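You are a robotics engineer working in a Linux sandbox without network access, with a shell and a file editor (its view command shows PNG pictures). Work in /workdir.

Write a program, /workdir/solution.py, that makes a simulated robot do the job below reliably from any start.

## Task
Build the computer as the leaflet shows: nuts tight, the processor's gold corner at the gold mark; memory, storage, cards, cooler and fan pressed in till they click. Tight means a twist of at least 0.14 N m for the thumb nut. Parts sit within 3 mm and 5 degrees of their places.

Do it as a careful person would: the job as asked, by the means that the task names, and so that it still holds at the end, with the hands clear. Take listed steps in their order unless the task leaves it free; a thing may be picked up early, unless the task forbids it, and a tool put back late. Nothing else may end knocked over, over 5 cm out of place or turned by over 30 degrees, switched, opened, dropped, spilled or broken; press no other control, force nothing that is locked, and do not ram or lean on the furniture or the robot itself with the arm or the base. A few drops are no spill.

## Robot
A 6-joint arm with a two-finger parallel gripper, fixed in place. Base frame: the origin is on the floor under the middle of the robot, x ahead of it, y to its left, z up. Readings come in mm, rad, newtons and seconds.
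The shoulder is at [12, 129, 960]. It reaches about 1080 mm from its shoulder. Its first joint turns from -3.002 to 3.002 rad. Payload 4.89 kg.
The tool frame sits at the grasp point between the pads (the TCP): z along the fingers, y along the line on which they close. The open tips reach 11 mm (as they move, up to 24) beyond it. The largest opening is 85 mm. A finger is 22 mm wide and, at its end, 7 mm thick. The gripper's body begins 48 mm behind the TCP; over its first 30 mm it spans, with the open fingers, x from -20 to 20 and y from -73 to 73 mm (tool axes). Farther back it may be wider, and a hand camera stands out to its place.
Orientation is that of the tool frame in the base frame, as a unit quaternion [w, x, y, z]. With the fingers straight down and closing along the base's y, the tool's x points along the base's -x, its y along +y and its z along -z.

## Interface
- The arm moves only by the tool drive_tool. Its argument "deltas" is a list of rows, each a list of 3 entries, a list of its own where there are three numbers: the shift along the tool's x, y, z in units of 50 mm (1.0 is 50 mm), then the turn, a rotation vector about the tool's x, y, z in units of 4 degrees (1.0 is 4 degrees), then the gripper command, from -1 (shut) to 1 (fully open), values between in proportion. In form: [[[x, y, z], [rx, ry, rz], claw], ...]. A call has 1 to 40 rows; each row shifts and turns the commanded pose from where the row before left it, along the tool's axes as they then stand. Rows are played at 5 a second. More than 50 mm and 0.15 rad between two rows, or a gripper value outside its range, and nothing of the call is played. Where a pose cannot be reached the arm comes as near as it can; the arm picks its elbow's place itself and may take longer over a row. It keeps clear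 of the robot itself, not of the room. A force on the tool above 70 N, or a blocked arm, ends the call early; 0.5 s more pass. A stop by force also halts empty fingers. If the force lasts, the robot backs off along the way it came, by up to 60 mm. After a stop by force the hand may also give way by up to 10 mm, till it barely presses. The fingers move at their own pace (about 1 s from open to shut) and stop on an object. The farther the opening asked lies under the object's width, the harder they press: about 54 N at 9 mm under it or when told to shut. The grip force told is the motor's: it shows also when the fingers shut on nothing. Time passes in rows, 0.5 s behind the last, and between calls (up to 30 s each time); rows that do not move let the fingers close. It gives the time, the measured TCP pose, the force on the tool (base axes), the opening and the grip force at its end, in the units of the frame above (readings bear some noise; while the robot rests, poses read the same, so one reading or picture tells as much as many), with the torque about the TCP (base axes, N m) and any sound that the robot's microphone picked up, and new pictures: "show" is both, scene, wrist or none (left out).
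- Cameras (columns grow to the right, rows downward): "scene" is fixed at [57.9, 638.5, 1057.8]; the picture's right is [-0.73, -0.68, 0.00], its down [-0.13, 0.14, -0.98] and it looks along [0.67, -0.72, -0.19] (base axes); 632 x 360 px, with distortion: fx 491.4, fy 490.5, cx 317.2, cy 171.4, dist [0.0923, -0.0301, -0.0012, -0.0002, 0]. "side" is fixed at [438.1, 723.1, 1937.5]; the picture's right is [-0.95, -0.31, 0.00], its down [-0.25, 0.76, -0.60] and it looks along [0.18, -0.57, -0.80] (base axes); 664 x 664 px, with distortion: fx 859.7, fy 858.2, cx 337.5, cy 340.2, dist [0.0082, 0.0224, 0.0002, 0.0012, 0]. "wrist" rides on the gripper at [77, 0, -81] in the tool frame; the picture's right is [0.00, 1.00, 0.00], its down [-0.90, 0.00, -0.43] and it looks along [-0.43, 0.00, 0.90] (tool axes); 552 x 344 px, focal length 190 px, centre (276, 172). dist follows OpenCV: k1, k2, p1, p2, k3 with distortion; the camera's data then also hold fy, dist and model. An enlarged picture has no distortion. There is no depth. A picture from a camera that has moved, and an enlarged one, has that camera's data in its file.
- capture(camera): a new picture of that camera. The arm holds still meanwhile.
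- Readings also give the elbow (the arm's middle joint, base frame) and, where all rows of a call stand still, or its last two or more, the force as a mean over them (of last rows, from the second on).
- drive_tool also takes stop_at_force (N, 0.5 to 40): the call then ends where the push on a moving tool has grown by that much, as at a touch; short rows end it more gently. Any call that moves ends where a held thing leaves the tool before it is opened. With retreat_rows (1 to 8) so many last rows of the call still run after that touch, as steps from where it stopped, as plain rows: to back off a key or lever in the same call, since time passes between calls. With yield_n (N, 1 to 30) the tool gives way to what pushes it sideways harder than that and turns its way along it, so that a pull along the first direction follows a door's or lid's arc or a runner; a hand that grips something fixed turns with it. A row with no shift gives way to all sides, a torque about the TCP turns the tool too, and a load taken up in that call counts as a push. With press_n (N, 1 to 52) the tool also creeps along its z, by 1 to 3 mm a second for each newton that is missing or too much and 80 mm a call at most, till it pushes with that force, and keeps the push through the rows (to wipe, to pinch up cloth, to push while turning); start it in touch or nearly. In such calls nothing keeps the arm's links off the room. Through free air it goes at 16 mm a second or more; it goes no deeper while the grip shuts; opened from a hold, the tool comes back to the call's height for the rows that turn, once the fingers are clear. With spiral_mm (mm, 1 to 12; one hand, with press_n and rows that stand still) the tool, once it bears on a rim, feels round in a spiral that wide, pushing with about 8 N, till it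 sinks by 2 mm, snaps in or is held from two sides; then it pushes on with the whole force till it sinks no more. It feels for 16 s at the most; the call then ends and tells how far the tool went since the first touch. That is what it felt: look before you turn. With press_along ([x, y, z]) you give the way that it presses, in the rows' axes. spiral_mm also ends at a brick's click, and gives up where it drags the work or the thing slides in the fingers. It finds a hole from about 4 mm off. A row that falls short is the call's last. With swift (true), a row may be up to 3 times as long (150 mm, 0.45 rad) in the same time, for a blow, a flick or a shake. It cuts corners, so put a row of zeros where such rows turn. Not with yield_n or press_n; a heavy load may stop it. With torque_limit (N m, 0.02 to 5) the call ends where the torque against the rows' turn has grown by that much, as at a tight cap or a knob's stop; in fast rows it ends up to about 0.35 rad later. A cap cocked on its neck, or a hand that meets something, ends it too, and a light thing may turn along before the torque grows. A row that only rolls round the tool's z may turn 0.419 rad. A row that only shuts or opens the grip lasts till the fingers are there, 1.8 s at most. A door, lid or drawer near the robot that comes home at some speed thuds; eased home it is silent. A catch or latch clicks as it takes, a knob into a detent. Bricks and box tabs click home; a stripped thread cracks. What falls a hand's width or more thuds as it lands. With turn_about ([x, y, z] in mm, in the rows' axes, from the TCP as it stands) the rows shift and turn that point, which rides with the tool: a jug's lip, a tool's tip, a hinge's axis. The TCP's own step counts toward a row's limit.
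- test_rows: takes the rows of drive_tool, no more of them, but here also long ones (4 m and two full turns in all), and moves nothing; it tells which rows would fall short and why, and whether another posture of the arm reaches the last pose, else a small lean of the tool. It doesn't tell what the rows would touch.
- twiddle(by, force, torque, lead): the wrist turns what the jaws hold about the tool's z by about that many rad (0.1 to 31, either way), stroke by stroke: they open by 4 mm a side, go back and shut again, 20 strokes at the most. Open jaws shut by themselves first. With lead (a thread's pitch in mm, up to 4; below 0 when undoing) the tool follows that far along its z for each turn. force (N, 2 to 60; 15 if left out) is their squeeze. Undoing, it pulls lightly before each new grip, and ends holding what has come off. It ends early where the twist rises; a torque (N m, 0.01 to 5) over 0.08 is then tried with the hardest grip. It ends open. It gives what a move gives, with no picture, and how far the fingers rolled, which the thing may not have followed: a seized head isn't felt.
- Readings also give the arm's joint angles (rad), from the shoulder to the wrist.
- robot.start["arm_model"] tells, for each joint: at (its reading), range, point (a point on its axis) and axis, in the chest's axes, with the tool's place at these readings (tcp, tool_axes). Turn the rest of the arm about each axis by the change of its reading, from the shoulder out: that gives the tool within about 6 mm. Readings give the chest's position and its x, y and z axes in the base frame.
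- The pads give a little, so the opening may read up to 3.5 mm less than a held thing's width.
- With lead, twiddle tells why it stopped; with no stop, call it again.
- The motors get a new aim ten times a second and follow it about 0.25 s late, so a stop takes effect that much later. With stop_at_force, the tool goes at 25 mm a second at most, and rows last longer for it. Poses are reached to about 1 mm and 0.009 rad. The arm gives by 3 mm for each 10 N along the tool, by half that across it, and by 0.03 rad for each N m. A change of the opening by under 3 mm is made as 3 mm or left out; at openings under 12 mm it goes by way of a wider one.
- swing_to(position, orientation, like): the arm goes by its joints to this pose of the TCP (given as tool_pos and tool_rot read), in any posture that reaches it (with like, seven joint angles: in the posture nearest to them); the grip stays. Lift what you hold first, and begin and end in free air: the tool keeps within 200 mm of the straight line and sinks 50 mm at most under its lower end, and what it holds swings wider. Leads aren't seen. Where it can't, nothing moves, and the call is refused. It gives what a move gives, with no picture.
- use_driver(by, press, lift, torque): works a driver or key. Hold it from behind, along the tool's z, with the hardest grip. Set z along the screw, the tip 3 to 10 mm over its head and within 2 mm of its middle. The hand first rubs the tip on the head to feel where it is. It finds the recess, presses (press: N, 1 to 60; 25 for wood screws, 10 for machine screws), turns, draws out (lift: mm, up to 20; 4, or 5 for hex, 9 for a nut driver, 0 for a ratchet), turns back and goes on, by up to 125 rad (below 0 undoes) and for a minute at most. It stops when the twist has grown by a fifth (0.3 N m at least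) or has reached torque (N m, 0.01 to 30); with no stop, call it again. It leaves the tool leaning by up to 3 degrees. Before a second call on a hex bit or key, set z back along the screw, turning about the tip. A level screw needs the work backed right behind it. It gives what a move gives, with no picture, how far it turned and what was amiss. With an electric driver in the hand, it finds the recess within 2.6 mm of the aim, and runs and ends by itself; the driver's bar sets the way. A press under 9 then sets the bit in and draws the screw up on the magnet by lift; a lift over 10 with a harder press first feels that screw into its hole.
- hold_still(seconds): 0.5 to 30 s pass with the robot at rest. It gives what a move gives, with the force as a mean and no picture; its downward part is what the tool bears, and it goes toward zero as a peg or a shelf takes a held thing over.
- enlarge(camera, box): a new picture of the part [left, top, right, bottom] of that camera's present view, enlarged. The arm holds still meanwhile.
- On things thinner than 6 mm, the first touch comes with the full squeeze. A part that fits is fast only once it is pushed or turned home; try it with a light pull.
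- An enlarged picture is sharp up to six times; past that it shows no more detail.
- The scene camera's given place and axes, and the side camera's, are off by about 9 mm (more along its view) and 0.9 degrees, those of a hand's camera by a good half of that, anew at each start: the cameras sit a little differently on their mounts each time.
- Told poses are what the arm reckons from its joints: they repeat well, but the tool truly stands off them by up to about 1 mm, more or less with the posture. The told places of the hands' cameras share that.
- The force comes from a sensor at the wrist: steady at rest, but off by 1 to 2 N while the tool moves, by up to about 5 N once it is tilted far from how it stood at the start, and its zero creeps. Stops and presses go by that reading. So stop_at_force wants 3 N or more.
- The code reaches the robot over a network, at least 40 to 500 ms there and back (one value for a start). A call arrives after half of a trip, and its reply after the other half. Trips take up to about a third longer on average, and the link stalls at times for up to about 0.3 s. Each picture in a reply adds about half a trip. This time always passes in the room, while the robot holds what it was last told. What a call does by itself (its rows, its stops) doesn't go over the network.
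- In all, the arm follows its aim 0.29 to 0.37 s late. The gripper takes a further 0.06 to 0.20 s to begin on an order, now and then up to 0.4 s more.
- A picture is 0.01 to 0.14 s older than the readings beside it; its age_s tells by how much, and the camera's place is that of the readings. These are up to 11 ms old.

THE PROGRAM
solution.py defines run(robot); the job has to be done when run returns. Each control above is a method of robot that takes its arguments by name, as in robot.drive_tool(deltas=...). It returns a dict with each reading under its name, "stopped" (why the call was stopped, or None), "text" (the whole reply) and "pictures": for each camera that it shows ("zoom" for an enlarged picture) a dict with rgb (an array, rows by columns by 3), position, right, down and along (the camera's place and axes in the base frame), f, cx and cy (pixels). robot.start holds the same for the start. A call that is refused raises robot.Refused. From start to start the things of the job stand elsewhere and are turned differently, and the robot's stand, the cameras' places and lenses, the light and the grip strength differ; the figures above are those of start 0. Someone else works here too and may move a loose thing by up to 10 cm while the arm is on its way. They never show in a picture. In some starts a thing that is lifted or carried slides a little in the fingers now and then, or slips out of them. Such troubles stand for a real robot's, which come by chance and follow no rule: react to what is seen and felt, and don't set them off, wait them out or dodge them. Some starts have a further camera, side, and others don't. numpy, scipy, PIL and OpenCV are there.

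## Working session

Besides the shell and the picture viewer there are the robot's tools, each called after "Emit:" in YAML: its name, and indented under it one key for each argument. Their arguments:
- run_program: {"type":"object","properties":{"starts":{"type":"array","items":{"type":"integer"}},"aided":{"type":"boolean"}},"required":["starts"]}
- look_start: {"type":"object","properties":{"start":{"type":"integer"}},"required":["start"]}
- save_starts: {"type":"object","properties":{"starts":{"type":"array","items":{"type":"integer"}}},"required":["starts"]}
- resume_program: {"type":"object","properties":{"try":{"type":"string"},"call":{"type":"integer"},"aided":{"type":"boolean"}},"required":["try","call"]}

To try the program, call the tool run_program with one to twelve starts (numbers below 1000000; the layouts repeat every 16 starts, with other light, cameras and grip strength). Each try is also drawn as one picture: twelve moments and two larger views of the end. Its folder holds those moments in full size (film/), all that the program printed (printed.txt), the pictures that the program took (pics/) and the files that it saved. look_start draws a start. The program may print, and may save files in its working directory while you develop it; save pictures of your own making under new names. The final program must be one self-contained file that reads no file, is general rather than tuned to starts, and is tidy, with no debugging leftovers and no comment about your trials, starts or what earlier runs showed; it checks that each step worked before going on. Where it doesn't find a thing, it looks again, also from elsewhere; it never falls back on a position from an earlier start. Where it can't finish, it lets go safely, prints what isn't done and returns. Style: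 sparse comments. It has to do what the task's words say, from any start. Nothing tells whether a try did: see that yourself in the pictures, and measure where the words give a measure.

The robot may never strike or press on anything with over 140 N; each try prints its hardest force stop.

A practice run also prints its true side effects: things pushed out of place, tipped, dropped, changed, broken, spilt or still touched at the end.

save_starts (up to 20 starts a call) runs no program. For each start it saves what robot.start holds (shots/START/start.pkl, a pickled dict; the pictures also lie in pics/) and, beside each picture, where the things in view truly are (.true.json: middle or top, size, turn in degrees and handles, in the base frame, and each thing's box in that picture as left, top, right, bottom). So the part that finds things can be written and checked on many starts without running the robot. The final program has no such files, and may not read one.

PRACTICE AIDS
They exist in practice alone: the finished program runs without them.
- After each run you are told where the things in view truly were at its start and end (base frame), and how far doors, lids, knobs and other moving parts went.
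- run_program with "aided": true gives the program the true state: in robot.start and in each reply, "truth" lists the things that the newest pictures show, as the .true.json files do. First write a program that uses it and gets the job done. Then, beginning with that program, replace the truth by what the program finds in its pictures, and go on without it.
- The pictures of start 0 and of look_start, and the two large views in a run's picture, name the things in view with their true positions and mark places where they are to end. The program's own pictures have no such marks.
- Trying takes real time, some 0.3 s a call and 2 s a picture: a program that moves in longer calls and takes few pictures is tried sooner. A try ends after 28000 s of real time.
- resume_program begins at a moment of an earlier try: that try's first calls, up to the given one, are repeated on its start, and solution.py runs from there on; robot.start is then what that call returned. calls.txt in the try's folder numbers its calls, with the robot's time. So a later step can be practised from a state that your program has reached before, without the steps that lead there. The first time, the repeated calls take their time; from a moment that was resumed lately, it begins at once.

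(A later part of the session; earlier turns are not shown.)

View /tmp/side0.png

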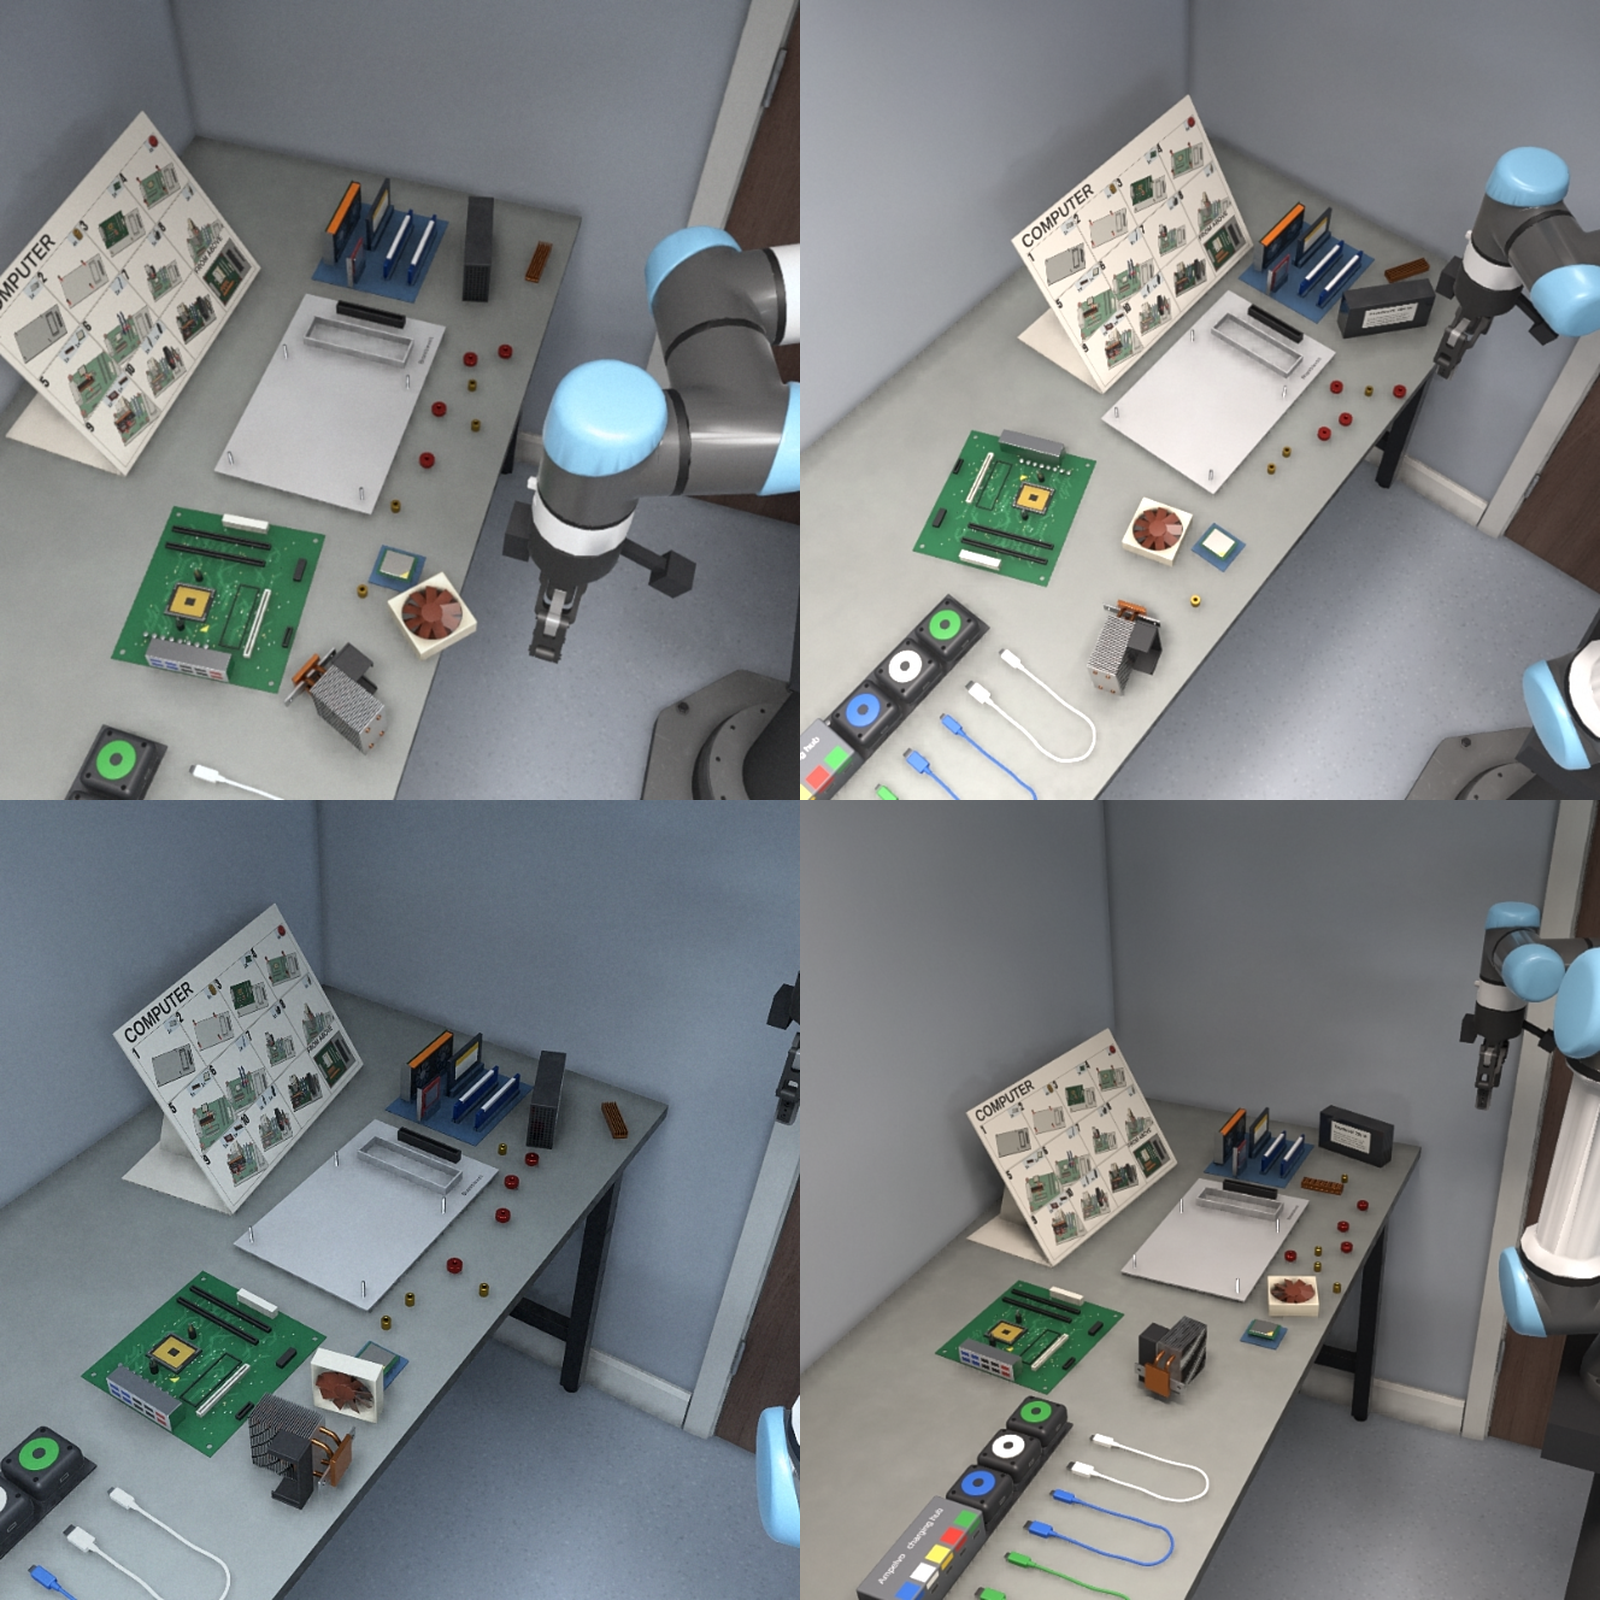

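View /tmp/side1.png

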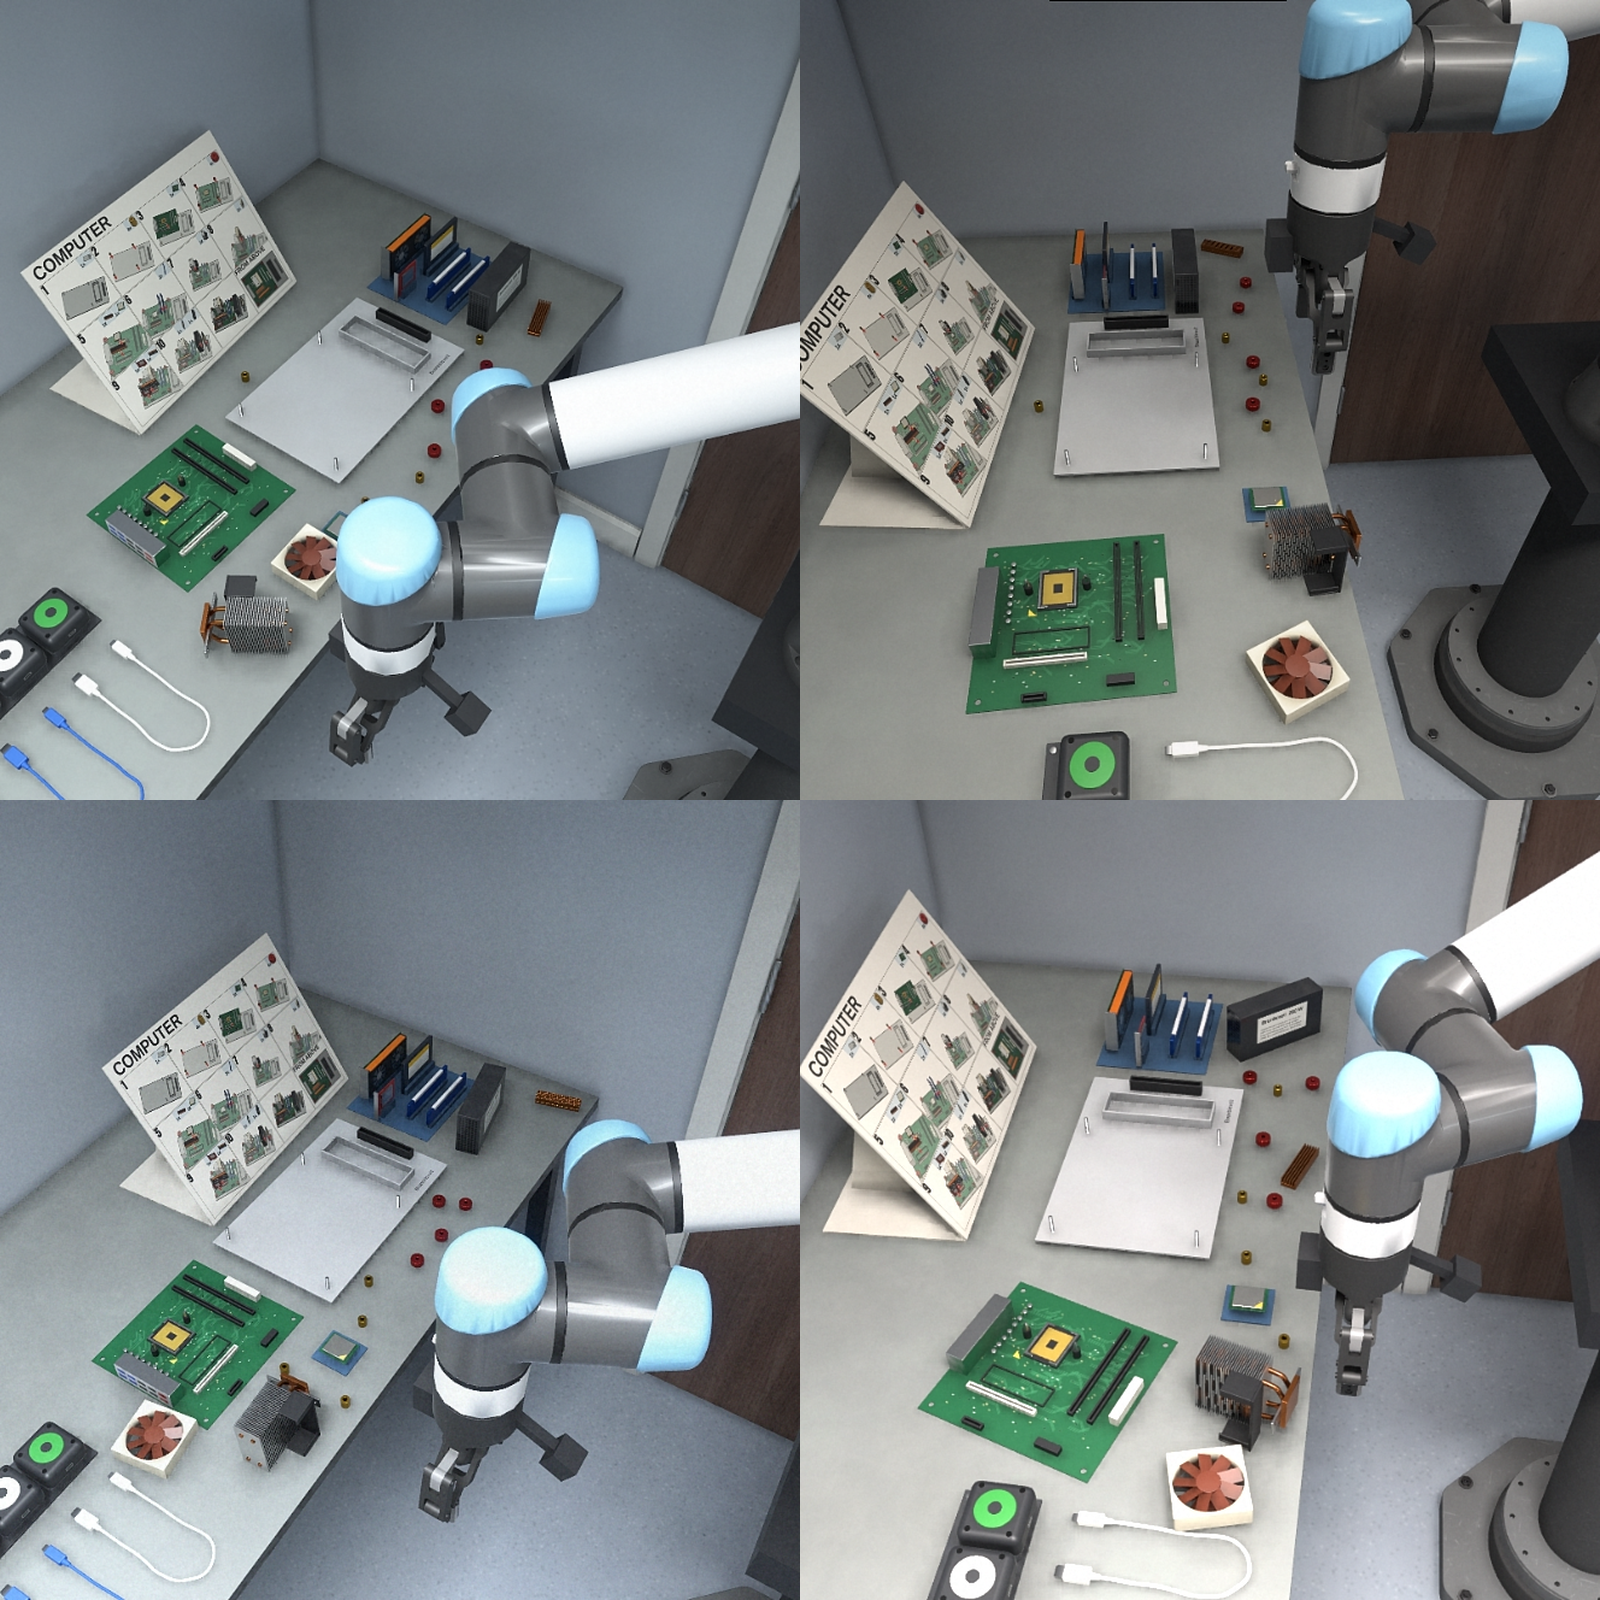

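View /tmp/side2.png

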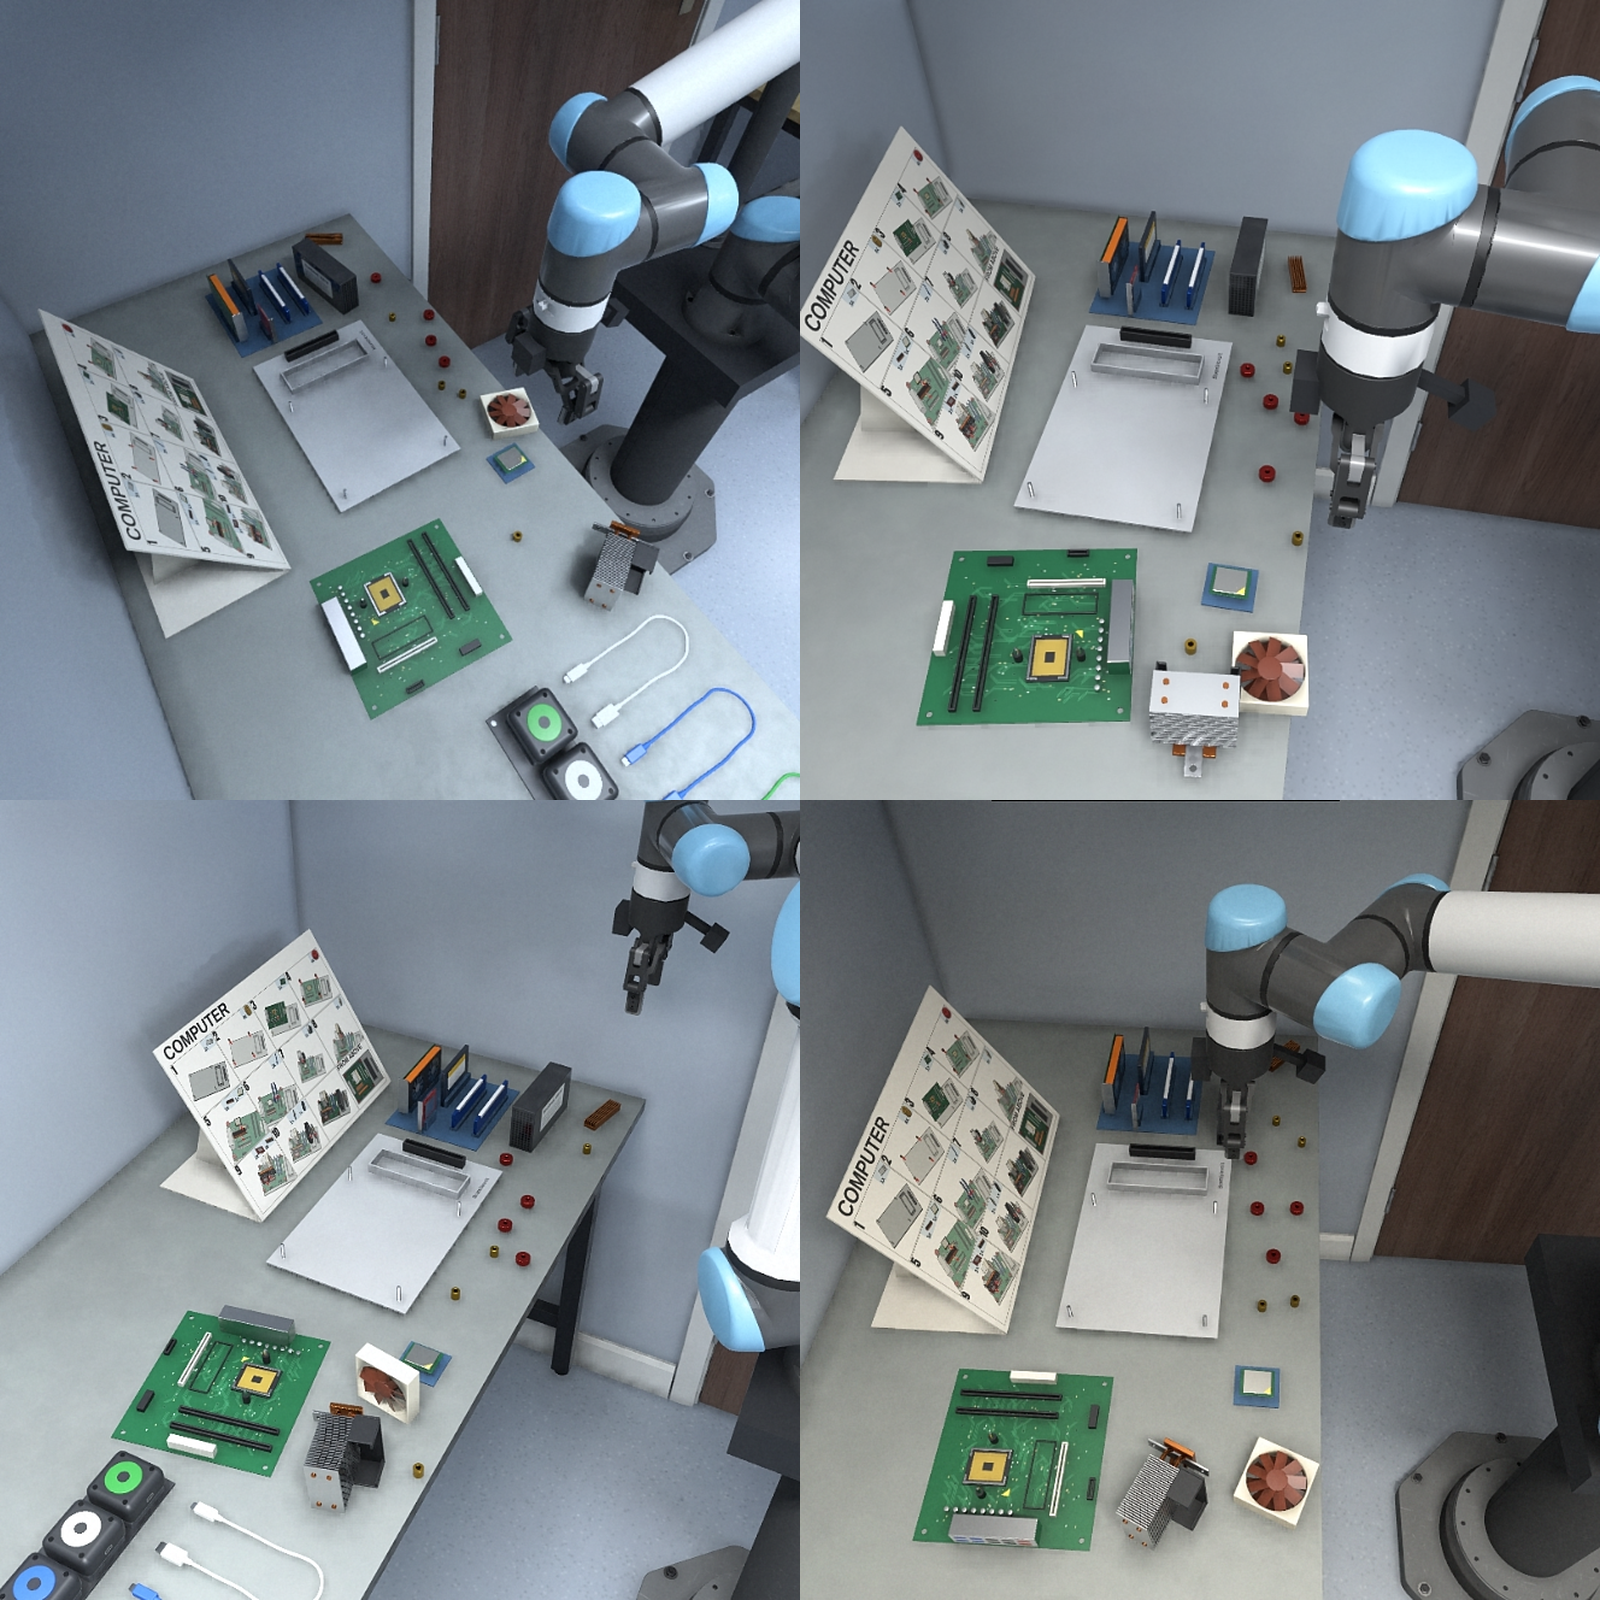

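View /tmp/side3.png

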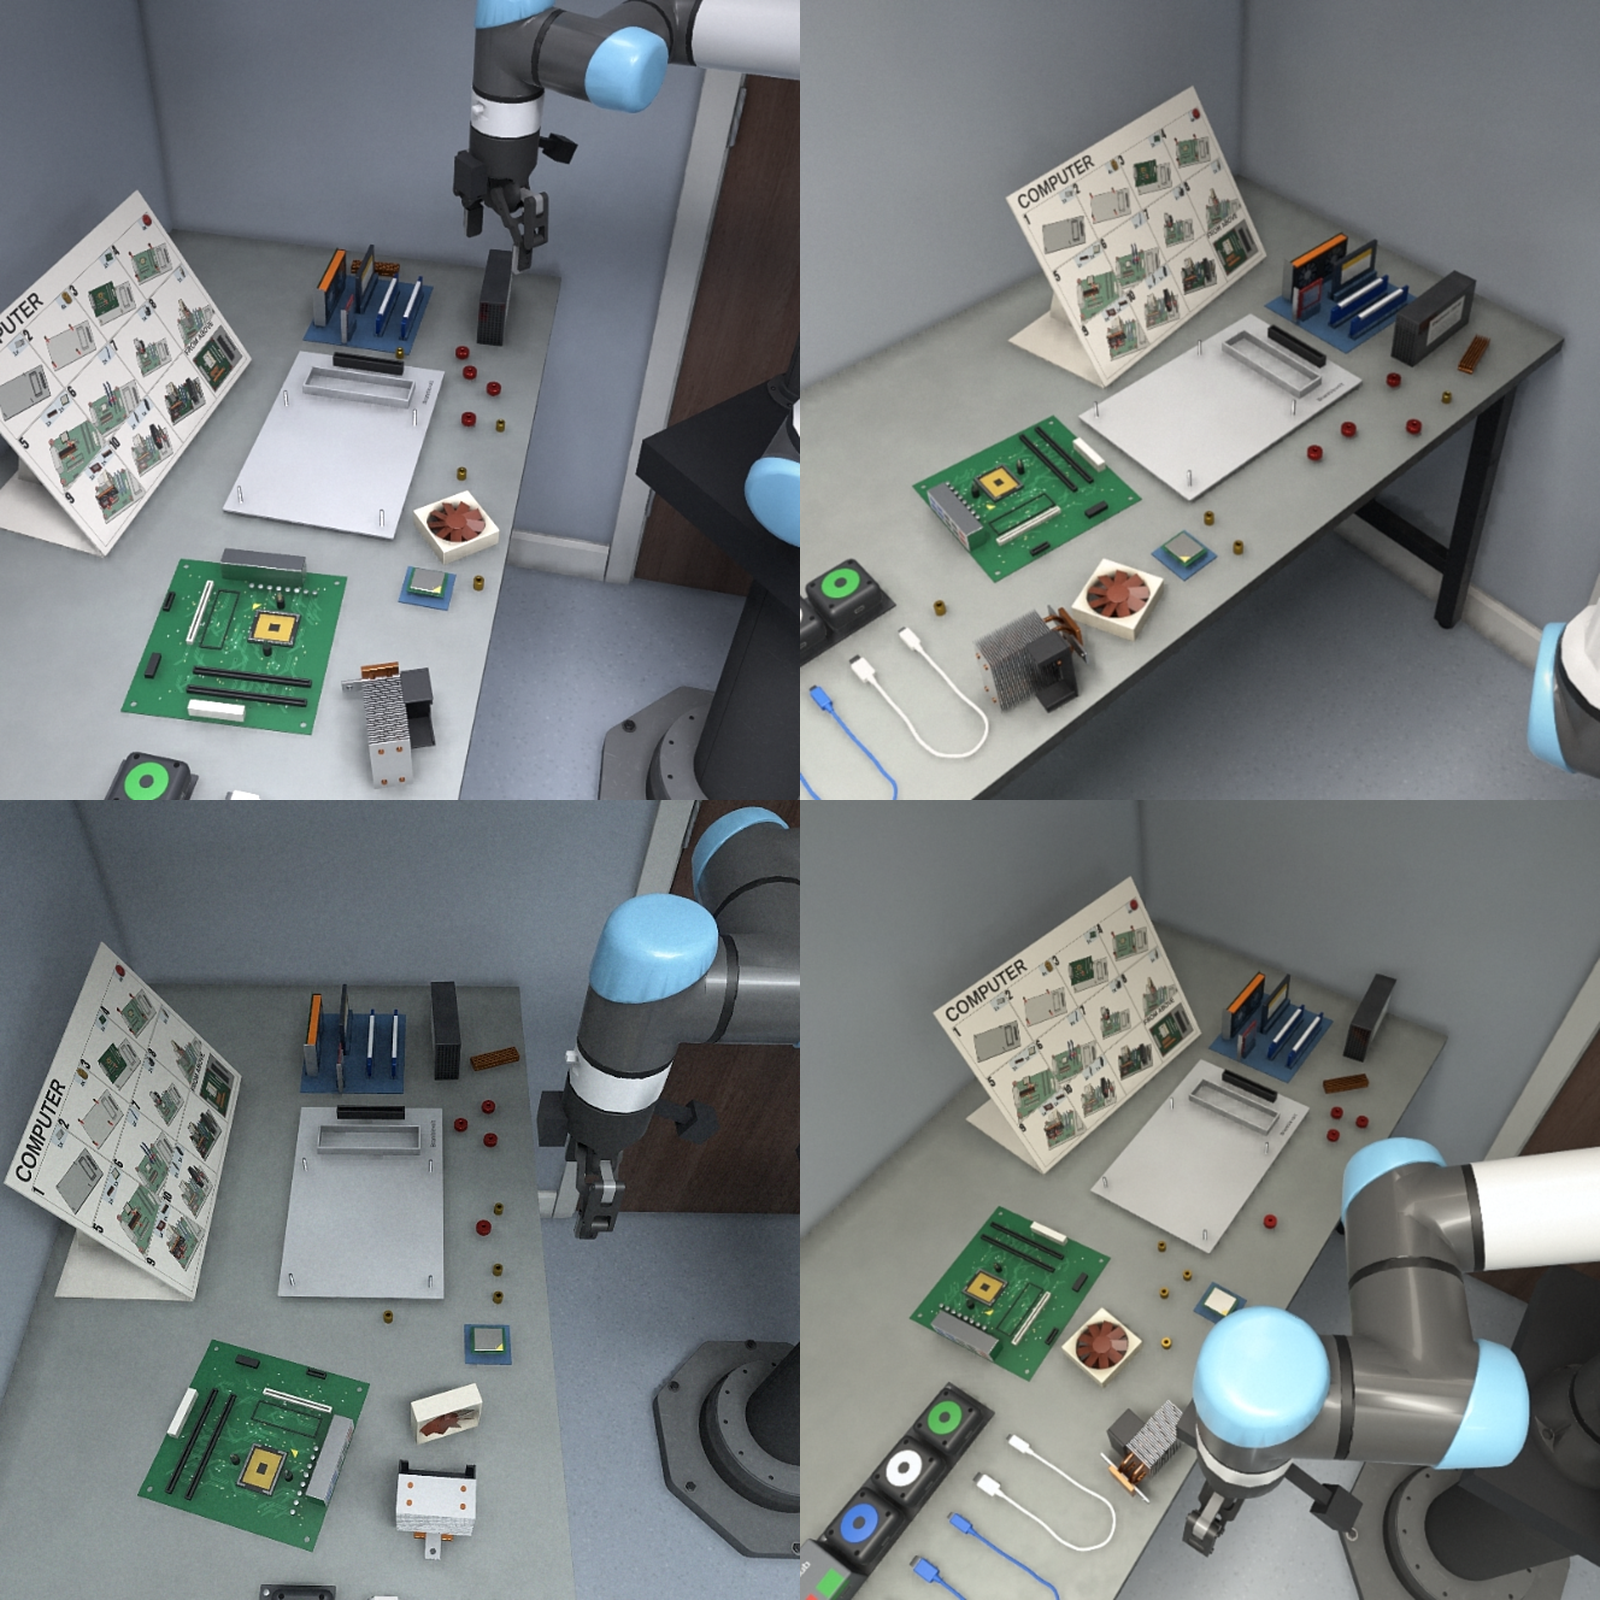

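```bash
cd /workdir; python3 -c "
import json,collections
D=collections.defaultdict(list)
for i in range(16):
    seen=set()
    for c in ('scene','wrist','side'):
        for t in json.load(open(f'shots/{i}/pics/000_{c}.true.json'))['things']:
            k=(t['name'],tuple(t['centre']))
            if k in seen: continue
            seen.add(k)
            D[t['name']].append((i,{a:b for a,b in t.items() if a not in('name','box')}))
for n,l in D.items():
    print(n,len(l))
    if n in('spacer','thumb nut'):
        import numpy as np
        c=np.array([t['centre'] for i,t in l]); print(c.min(0),c.max(0),set(t['tilt'] for i,t in l),set(tuple(t['size']) for i,t in l)); continue
    for i,t in l: print('  ',i,*t.values())
"
```

```text
mainboard 16
   0 [851.0, 225.0, 756.0] [220.0, 210.0, 32.0] -84.0 0 [740.0, 772.0]
   1 [949.0, 264.0, 756.0] [220.0, 210.0, 32.0] 112.0 0 [740.0, 772.0]
   2 [887.0, 130.0, 756.0] [220.0, 210.0, 32.0] -91.0 0 [740.0, 772.0]
   3 [943.0, 159.0, 756.0] [220.0, 210.0, 32.0] -95.0 0 [740.0, 772.0]
   4 [917.0, 259.0, 756.0] [220.0, 210.0, 32.0] -93.0 0 [740.0, 772.0]
   5 [795.0, 224.0, 756.0] [220.0, 210.0, 32.0] -178.0 0 [740.0, 772.0]
   6 [937.0, 210.0, 756.0] [220.0, 210.0, 32.0] -90.0 0 [740.0, 772.0]
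   7 [763.0, 260.0, 756.0] [220.0, 210.0, 32.0] 163.0 0 [740.0, 772.0]
   8 [824.0, 144.0, 756.0] [220.0, 210.0, 32.0] 176.0 0 [740.0, 772.0]
   9 [859.0, 116.0, 756.0] [220.0, 210.0, 32.0] 11.0 0 [740.0, 772.0]
   10 [760.0, 324.0, 756.0] [220.0, 210.0, 32.0] 101.0 0 [740.0, 772.0]
   11 [846.0, 139.0, 756.0] [220.0, 210.0, 32.0] -89.0 0 [740.0, 772.0]
   12 [738.0, -246.0, 756.0] [220.0, 210.0, 32.0] 50.0 0 [740.0, 772.0]
   13 [924.0, 149.0, 756.0] [220.0, 210.0, 32.0] -95.0 0 [740.0, 772.0]
   14 [938.0, 255.0, 756.0] [220.0, 210.0, 32.0] -16.0 0 [740.0, 772.0]
   15 [833.0, 211.0, 756.0] [220.0, 210.0, 32.0] -86.0 0 [740.0, 772.0]
spacer 64
[ 268. -600.  747.] [1018.  338.  747.] {0} {(13.0, 13.0, 14.0)}
processor 16
   0 [652.0, 125.0, 754.0] [38.0, 45.0, 4.0] -90.0 0 [752.0, 756.0]
   1 [652.0, 125.0, 754.0] [38.0, 45.0, 4.0] -90.0 0 [752.0, 756.0]
   2 [702.0, 25.0, 754.0] [38.0, 45.0, 4.0] -90.0 0 [752.0, 756.0]
   3 [602.0, 25.0, 754.0] [38.0, 45.0, 4.0] -90.0 0 [752.0, 756.0]
   4 [702.0, 175.0, 754.0] [38.0, 45.0, 4.0] -90.0 0 [752.0, 756.0]
   5 [552.0, 75.0, 754.0] [38.0, 45.0, 4.0] -90.0 0 [752.0, 756.0]
   6 [752.0, 125.0, 754.0] [38.0, 45.0, 4.0] -90.0 0 [752.0, 756.0]
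   7 [552.0, 125.0, 754.0] [38.0, 45.0, 4.0] -90.0 0 [752.0, 756.0]
   8 [552.0, 25.0, 754.0] [38.0, 45.0, 4.0] -90.0 0 [752.0, 756.0]
   9 [652.0, 25.0, 754.0] [38.0, 45.0, 4.0] -90.0 0 [752.0, 756.0]
   10 [552.0, 175.0, 754.0] [38.0, 45.0, 4.0] -90.0 0 [752.0, 756.0]
   11 [552.0, 25.0, 754.0] [38.0, 45.0, 4.0] -90.0 0 [752.0, 756.0]
   12 [514.0, -196.0, 754.0] [38.0, 45.0, 4.0] -135.0 0 [752.0, 756.0]
   13 [702.0, 75.0, 754.0] [38.0, 45.0, 4.0] -90.0 0 [752.0, 756.0]
   14 [652.0, 125.0, 754.0] [38.0, 45.0, 4.0] -90.0 0 [752.0, 756.0]
   15 [552.0, 75.0, 754.0] [38.0, 45.0, 4.0] -90.0 0 [752.0, 756.0]
power supply 16
   0 [701.0, -425.0, 781.0] [40.0, 150.0, 82.0] 13.0 0 [740.0, 821.0]
   1 [684.0, -389.0, 781.0] [40.0, 150.0, 82.0] -41.0 0 [740.0, 821.0]
   2 [767.0, -541.0, 781.0] [40.0, 150.0, 82.0] 22.0 0 [740.0, 821.0]
   3 [637.0, -608.0, 781.0] [40.0, 150.0, 82.0] 74.0 0 [740.0, 821.0]
   4 [779.0, -369.0, 781.0] [40.0, 150.0, 82.0] 3.0 0 [740.0, 821.0]
   5 [635.0, -432.0, 781.0] [40.0, 150.0, 82.0] 0.0 0 [740.0, 821.0]
   6 [815.0, -406.0, 781.0] [40.0, 150.0, 82.0] 11.0 0 [740.0, 821.0]
   7 [580.0, -421.0, 781.0] [40.0, 150.0, 82.0] -50.0 0 [740.0, 821.0]
   8 [624.0, -494.0, 781.0] [40.0, 150.0, 82.0] -169.0 0 [740.0, 821.0]
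   9 [707.0, -530.0, 781.0] [40.0, 150.0, 82.0] 0.0 0 [740.0, 821.0]
   10 [606.0, -382.0, 781.0] [40.0, 150.0, 82.0] -3.0 0 [740.0, 821.0]
   11 [615.0, -476.0, 781.0] [40.0, 150.0, 82.0] -1.0 0 [740.0, 821.0]
   12 [115.0, -607.0, 781.0] [40.0, 150.0, 82.0] -42.0 0 [740.0, 821.0]
   13 [756.0, -489.0, 781.0] [40.0, 150.0, 82.0] 3.0 0 [740.0, 821.0]
   14 [705.0, -428.0, 781.0] [40.0, 150.0, 82.0] 3.0 0 [740.0, 821.0]
   15 [605.0, -561.0, 781.0] [40.0, 150.0, 82.0] 6.0 0 [740.0, 821.0]
drive 16
   0 [875.0, -455.0, 778.0] [7.0, 100.0, 70.0] 0.0 0 [743.0, 813.0]
   1 [875.0, -455.0, 778.0] [7.0, 100.0, 70.0] 0.0 0 [743.0, 813.0]
   2 [925.0, -555.0, 778.0] [7.0, 100.0, 70.0] 0.0 0 [743.0, 813.0]
   3 [825.0, -555.0, 778.0] [7.0, 100.0, 70.0] 0.0 0 [743.0, 813.0]
   4 [925.0, -405.0, 778.0] [7.0, 100.0, 70.0] 0.0 0 [743.0, 813.0]
   5 [775.0, -505.0, 778.0] [7.0, 100.0, 70.0] 0.0 0 [743.0, 813.0]
   6 [975.0, -455.0, 778.0] [7.0, 100.0, 70.0] 0.0 0 [743.0, 813.0]
   7 [775.0, -455.0, 778.0] [7.0, 100.0, 70.0] 0.0 0 [743.0, 813.0]
   8 [775.0, -555.0, 778.0] [7.0, 100.0, 70.0] 0.0 0 [743.0, 813.0]
   9 [875.0, -555.0, 778.0] [7.0, 100.0, 70.0] 0.0 0 [743.0, 813.0]
   10 [775.0, -405.0, 778.0] [7.0, 100.0, 70.0] 0.0 0 [743.0, 813.0]
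   11 [775.0, -555.0, 778.0] [7.0, 100.0, 70.0] 0.0 0 [743.0, 813.0]
   12 [262.0, -764.0, 778.0] [7.0, 100.0, 70.0] -45.0 0 [743.0, 813.0]
   13 [925.0, -505.0, 778.0] [7.0, 100.0, 70.0] 0.0 0 [743.0, 813.0]
   14 [875.0, -455.0, 778.0] [7.0, 100.0, 70.0] 0.0 0 [743.0, 813.0]
   15 [775.0, -505.0, 778.0] [7.0, 100.0, 70.0] 0.0 0 [743.0, 813.0]
thumb nut 64
[ 219. -548.  747.] [779. -20. 747.] {0} {(21.0, 21.0, 15.0)}
storage module 16
   0 [609.0, -459.0, 747.0] [80.0, 22.0, 14.0] -92.0 0 [740.0, 754.0]
   1 [711.0, -518.0, 747.0] [80.0, 22.0, 14.0] -119.0 0 [740.0, 754.0]
   2 [670.0, -594.0, 747.0] [80.0, 22.0, 14.0] -51.0 0 [740.0, 754.0]
   3 [654.0, -446.0, 747.0] [80.0, 22.0, 14.0] 1.0 0 [740.0, 754.0]
   4 [697.0, -374.0, 747.0] [80.0, 22.0, 14.0] -74.0 0 [740.0, 754.0]
   5 [557.0, -556.0, 747.0] [80.0, 22.0, 14.0] 155.0 0 [740.0, 754.0]
   6 [723.0, -532.0, 747.0] [80.0, 22.0, 14.0] 13.0 0 [740.0, 754.0]
   7 [512.0, -127.0, 747.0] [80.0, 22.0, 14.0] 71.0 0 [740.0, 754.0]
   8 [561.0, -633.0, 747.0] [80.0, 22.0, 14.0] 149.0 0 [740.0, 754.0]
   9 [630.0, -566.0, 747.0] [80.0, 22.0, 14.0] -79.0 0 [740.0, 754.0]
   10 [518.0, -452.0, 747.0] [80.0, 22.0, 14.0] 76.0 0 [740.0, 754.0]
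   11 [534.0, -622.0, 747.0] [80.0, 22.0, 14.0] 52.0 0 [740.0, 754.0]
   12 [208.0, -821.0, 747.0] [80.0, 22.0, 14.0] 139.0 0 [740.0, 754.0]
   13 [685.0, -499.0, 747.0] [80.0, 22.0, 14.0] -73.0 0 [740.0, 754.0]
   14 [620.0, -397.0, 747.0] [80.0, 22.0, 14.0] -161.0 0 [740.0, 754.0]
   15 [581.0, -419.0, 747.0] [80.0, 22.0, 14.0] -136.0 0 [740.0, 754.0]
memory stick 32
   0 [789.0, -415.0, 761.0] [6.0, 133.0, 36.0] 0.0 2 [743.0, 779.0]
   0 [829.0, -415.0, 761.0] [6.0, 133.0, 36.0] 0.0 2 [743.0, 779.0]
   1 [789.0, -415.0, 761.0] [6.0, 133.0, 36.0] 0.0 2 [743.0, 779.0]
   1 [829.0, -415.0, 761.0] [6.0, 133.0, 36.0] 0.0 2 [743.0, 779.0]
   2 [839.0, -515.0, 761.0] [6.0, 133.0, 36.0] 0.0 2 [743.0, 779.0]
   2 [879.0, -515.0, 761.0] [6.0, 133.0, 36.0] 0.0 2 [743.0, 779.0]
   3 [739.0, -515.0, 761.0] [6.0, 133.0, 36.0] 0.0 2 [743.0, 779.0]
   3 [779.0, -515.0, 761.0] [6.0, 133.0, 36.0] 0.0 2 [743.0, 779.0]
   4 [839.0, -365.0, 761.0] [6.0, 133.0, 36.0] 0.0 2 [743.0, 779.0]
   4 [879.0, -365.0, 761.0] [6.0, 133.0, 36.0] 0.0 2 [743.0, 779.0]
   5 [689.0, -465.0, 761.0] [6.0, 133.0, 36.0] 0.0 2 [743.0, 779.0]
   5 [729.0, -465.0, 761.0] [6.0, 133.0, 36.0] 0.0 2 [743.0, 779.0]
   6 [889.0, -415.0, 761.0] [6.0, 133.0, 36.0] 0.0 2 [743.0, 779.0]
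   6 [929.0, -415.0, 761.0] [6.0, 133.0, 36.0] 0.0 2 [743.0, 779.0]
   7 [689.0, -415.0, 761.0] [6.0, 133.0, 36.0] 0.0 2 [743.0, 779.0]
   7 [729.0, -415.0, 761.0] [6.0, 133.0, 36.0] 0.0 2 [743.0, 779.0]
   8 [689.0, -515.0, 761.0] [6.0, 133.0, 36.0] 0.0 2 [743.0, 779.0]
   8 [729.0, -515.0, 761.0] [6.0, 133.0, 36.0] 0.0 2 [743.0, 779.0]
   9 [789.0, -515.0, 761.0] [6.0, 133.0, 36.0] 0.0 2 [743.0, 779.0]
   9 [829.0, -515.0, 761.0] [6.0, 133.0, 36.0] 0.0 2 [743.0, 779.0]
   10 [689.0, -365.0, 761.0] [6.0, 133.0, 36.0] 0.0 2 [743.0, 779.0]
   10 [729.0, -365.0, 761.0] [6.0, 133.0, 36.0] 0.0 2 [743.0, 779.0]
   11 [689.0, -515.0, 761.0] [6.0, 133.0, 36.0] 0.0 2 [743.0, 779.0]
   11 [729.0, -515.0, 761.0] [6.0, 133.0, 36.0] 0.0 2 [743.0, 779.0]
   12 [229.0, -674.0, 761.0] [6.0, 133.0, 36.0] -45.0 2 [743.0, 779.0]
   12 [257.0, -702.0, 761.0] [6.0, 133.0, 36.0] -45.0 2 [743.0, 779.0]
   13 [839.0, -465.0, 761.0] [6.0, 133.0, 36.0] 0.0 2 [743.0, 779.0]
   13 [879.0, -465.0, 761.0] [6.0, 133.0, 36.0] 0.0 2 [743.0, 779.0]
   14 [789.0, -415.0, 761.0] [6.0, 133.0, 36.0] 0.0 2 [743.0, 779.0]
   14 [829.0, -415.0, 761.0] [6.0, 133.0, 36.0] 0.0 2 [743.0, 779.0]
   15 [689.0, -465.0, 761.0] [6.0, 133.0, 36.0] 0.0 2 [743.0, 779.0]
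   15 [729.0, -465.0, 761.0] [6.0, 133.0, 36.0] 0.0 2 [743.0, 779.0]
cooler 16
   0 [653.0, 321.0, 782.0] [91.0, 86.0, 106.0] -112.0 90 [737.0, 827.0]
   1 [656.0, 338.0, 782.0] [91.0, 86.0, 106.0] -162.0 90 [737.0, 827.0]
   2 [687.0, 196.0, 782.0] [91.0, 86.0, 106.0] 99.0 90 [737.0, 827.0]
   3 [687.0, 180.0, 782.0] [91.0, 86.0, 106.0] -8.0 90 [737.0, 827.0]
   4 [702.0, 377.0, 782.0] [91.0, 86.0, 106.0] -57.0 90 [737.0, 827.0]
   5 [513.0, 170.0, 782.0] [91.0, 86.0, 106.0] 96.0 90 [737.0, 827.0]
   6 [745.0, 275.0, 782.0] [91.0, 86.0, 106.0] -177.0 90 [737.0, 827.0]
   7 [537.0, 278.0, 782.0] [91.0, 86.0, 106.0] 75.0 90 [737.0, 827.0]
   8 [545.0, 254.0, 782.0] [91.0, 86.0, 106.0] 122.0 90 [737.0, 827.0]
   9 [662.0, 199.0, 793.0] [91.0, 86.0, 106.0] -84.0 0 [740.0, 846.0]
   10 [564.0, 369.0, 782.0] [91.0, 86.0, 106.0] -166.0 90 [737.0, 827.0]
   11 [659.0, 185.0, 782.0] [91.0, 86.0, 106.0] 156.0 90 [737.0, 827.0]
   12 [662.0, -44.0, 782.0] [91.0, 86.0, 106.0] 155.0 90 [737.0, 827.0]
   13 [685.0, 314.0, 782.0] [91.0, 86.0, 106.0] 171.0 90 [737.0, 827.0]
   14 [722.0, 346.0, 793.0] [91.0, 86.0, 106.0] -93.0 0 [740.0, 846.0]
   15 [520.0, 308.0, 782.0] [91.0, 86.0, 106.0] -11.0 90 [737.0, 827.0]
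```

```bash
cd /workdir; cat > solution.py <<'EOF'
import numpy as np, pickle, time
from scipy.spatial.transform import Rotation as Rot
from PIL import Image

def q2R(q): return Rot.from_quat([q[1],q[2],q[3],q[0]]).as_matrix()
def R2q(R):
    q=Rot.from_matrix(R).as_quat(); return [float(q[3]),float(q[0]),float(q[1]),float(q[2])]
def down(yaw):
    return Rot.from_euler('z',yaw,degrees=True).as_matrix()@np.diag([-1.,1,-1])

def run(robot):
    st={'p':np.array(robot.start['tool_pos']),'R':q2R(robot.start['tool_rot'])}
    def go(p,R,g=1):
        p=np.array(p,float)
        rv=Rot.from_matrix(st['R'].T@R).as_rotvec()
        n=int(max(np.linalg.norm(p-st['p'])/40,np.linalg.norm(rv)/0.12,1))+1
        rows=[];Rc=st['R']
        for i in range(n):
            rows.append([(Rc.T@(p-st['p'])/n/50).tolist(),(np.degrees(rv)/n/4).tolist(),g])
            Rc=Rc@Rot.from_rotvec(rv/n).as_matrix()
        r=robot.drive_tool(deltas=rows)
        st['p']=np.array(r['tool_pos']);st['R']=q2R(r['tool_rot'])
        print(p,r['text'])
        return r
    print([a for a in dir(robot) if not a.startswith('_')])
    go([600,-100,1080],down(0))
    R=Rot.from_euler('y',-35,degrees=True).as_matrix()@down(0)
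    go([860,-100,1100],R)
    t=time.time()
    r=robot.capture(camera='wrist'); print(time.time()-t, r['text'])
    for box in ([136,40,416,215],[176,60,276,160],[276,60,376,160],[176,140,276,240],[276,140,376,240]):
        t=time.time()
        r=robot.enlarge(camera='wrist',box=box)
        print(time.time()-t,r['text'],{k:(v.shape if k=='rgb' else v) for k,v in r['pictures']['zoom'].items()})
EOF
```

```text
(no output)
```

Emit:
run_program:
  starts: [0]
  aided: true

```text
start 0: the program ran to its end; ended at 6 s after 8 calls; force stops 0; side effects: none; picture: runs/002_start0/film.png
truly, at the start (base frame, mm): mainboard middle [851.0, 225.0, 756.0], turned -84.0 degrees; spacer middle [683.0, 170.0, 747.0], turned 102.0 degrees; spacer middle [683.0, 39.0, 747.0], turned -178.0 degrees; spacer middle [617.0, -120.0, 747.0], turned -132.0 degrees; spacer middle [641.0, -188.0, 747.0], turned 131.0 degrees; processor middle [652.0, 125.0, 754.0], turned -90.0 degrees; power supply middle [701.0, -425.0, 781.0], turned 13.0 degrees; drive middle [875.0, -455.0, 778.0], turned 0.0 degrees; thumb nut middle [665.0, -42.0, 747.0], turned -45.0 degrees; thumb nut middle [674.0, -130.0, 747.0], turned 15.0 degrees; thumb nut middle [657.0, -231.0, 747.0], turned -87.0 degrees; thumb nut middle [612.0, -261.0, 747.0], turned -29.0 degrees; storage module middle [609.0, -459.0, 747.0], turned -92.0 degrees; memory stick middle [789.0, -415.0, 761.0], turned 0.0 degrees; memory stick middle [829.0, -415.0, 761.0], turned 0.0 degrees; cooler middle [653.0, 321.0, 782.0], turned -112.0 degrees
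truly, at the end (base frame, mm): mainboard middle [851.0, 225.0, 756.0], turned -84.0 degrees; spacer middle [683.0, 170.0, 747.0], turned 102.0 degrees; spacer middle [683.0, 39.0, 747.0], turned -178.0 degrees; spacer middle [617.0, -120.0, 747.0], turned -132.0 degrees; spacer middle [641.0, -188.0, 747.0], turned 131.0 degrees; processor middle [652.0, 125.0, 754.0], turned -90.0 degrees; power supply middle [701.0, -425.0, 781.0], turned 13.0 degrees; drive middle [875.0, -455.0, 778.0], turned 0.0 degrees; thumb nut middle [665.0, -42.0, 747.0], turned -45.0 degrees; thumb nut middle [674.0, -130.0, 747.0], turned 15.0 degrees; thumb nut middle [657.0, -231.0, 747.0], turned -87.0 degrees; thumb nut middle [612.0, -261.0, 747.0], turned -29.0 degrees; storage module middle [609.0, -459.0, 747.0], turned -92.0 degrees; memory stick middle [789.0, -415.0, 761.0], turned 0.0 degrees; memory stick middle [829.0, -415.0, 761.0], turned 0.0 degrees; cooler middle [653.0, 321.0, 782.0], turned -112.0 degrees
ol_pos: [599.6, -100.7, 1079.7]
tool_rot: [0.0, 0.0, 1.0, 0.002]
ft_force: [0.4, 0.2, 0.1]
wrist_torque: [-0.03, 0.05, -0.01]
width: 85.3
grip_force: 0.1
joint angles: [-0.433, 0.106, 0.0, 1.62, 1.724, 1.567, -0.433]
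elbow: [103.8, -13.0, 1383.1]
joints allow a turn about the tool's z of: [3.491, -2.618]
chest position: [0.0, -0.1, 959.9]
chest axes: [[1.0, -0.0001, -0.0001], [0.0001, 1.0, 0.0], [0.0001, 0.0, 1.0]]
[ 860. -100. 1100.] time: 5.0
tool_pos: [859.7, -99.3, 1100.2]
tool_rot: [0.298, 0.002, 0.954, -0.001]
ft_force: [0.7, 0.1, -0.6]
wrist_torque: [-0.02, 0.01, -0.06]
width: 85.3
grip_force: 0.0
joint angles: [-0.351, 0.468, 0.0, 1.347, 2.393, 1.375, -0.288]
elbow: [241.9, -59.1, 1339.2]
joints allow a turn about the tool's z of: [3.316, -2.618]
chest position: [0.0, 0.0, 959.9]
chest axes: [[1.0, 0.0, -0.0001], [0.0, 1.0, 0.0], [0.0001, 0.0, 1.0]]
0.7588059902191162 taken
0.3580348491668701 1.97 times; it has an f, cx and cy of its own {'position': array([ 749.7,  -99.5, 1123.5]), 'right': array([3.3e-03, 1.0e+00, 4.0e-04]), 'down': array([ 0.4949, -0.002 ,  0.869 ]), 'along': array([ 0.869 , -0.0026, -0.4949]), 'f': 373.9, 'cx': 276.0, 'cy': 259.5, 'age_s': 0.035, 'rgb': (344, 552, 3)}
0.35892176628112793 3.44 times; it has an f, cx and cy of its own {'position': array([ 749.6,  -99.5, 1123.4]), 'right': array([3.3e-03, 1.0e+00, 5.0e-04]), 'down': array([ 0.4944, -0.002 ,  0.8693]), 'along': array([ 0.8693, -0.0026, -0.4944]), 'f': 654.4, 'cx': 448.0, 'cy': 385.3, 'age_s': 0.045, 'rgb': (344, 552, 3)}
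0.3334040641784668 3.44 times; it has an f, cx and cy of its own {'position': array([ 749.8,  -99.6, 1123.1]), 'right': array([3.3e-03, 1.0e+00, 1.0e-04]), 'down': array([ 0.494 , -0.0017,  0.8695]), 'along': array([ 0.8695, -0.0029, -0.494 ]), 'f': 654.4, 'cx': 104.0, 'cy': 385.3, 'age_s': 0.022, 'rgb': (344, 552, 3)}
0.3430159091949463 3.44 times; it has an f, cx and cy of its own {'position': array([ 749.8,  -99.6, 1123.1]), 'right': array([3.3e-03, 1.0e+00, 2.0e-04]), 'down': array([ 0.4939, -0.0017,  0.8696]), 'along': array([ 0.8696, -0.0028, -0.4939]), 'f': 654.4, 'cx': 448.0, 'cy': 110.1, 'age_s': 0.022, 'rgb': (344, 552, 3)}
0.348987340927124 3.44 times; it has an f, cx and cy of its own {'position': array([ 749.8,  -99.6, 1123.1]), 'right': array([3.3e-03, 1.0e+00, 2.0e-04]), 'down': array([ 0.4939, -0.0017,  0.8696]), 'along': array([ 0.8696, -0.0028, -0.4939]), 'f': 654.4, 'cx': 104.0, 'cy': 110.1, 'age_s': 0.032, 'rgb': (344, 552, 3)}
```

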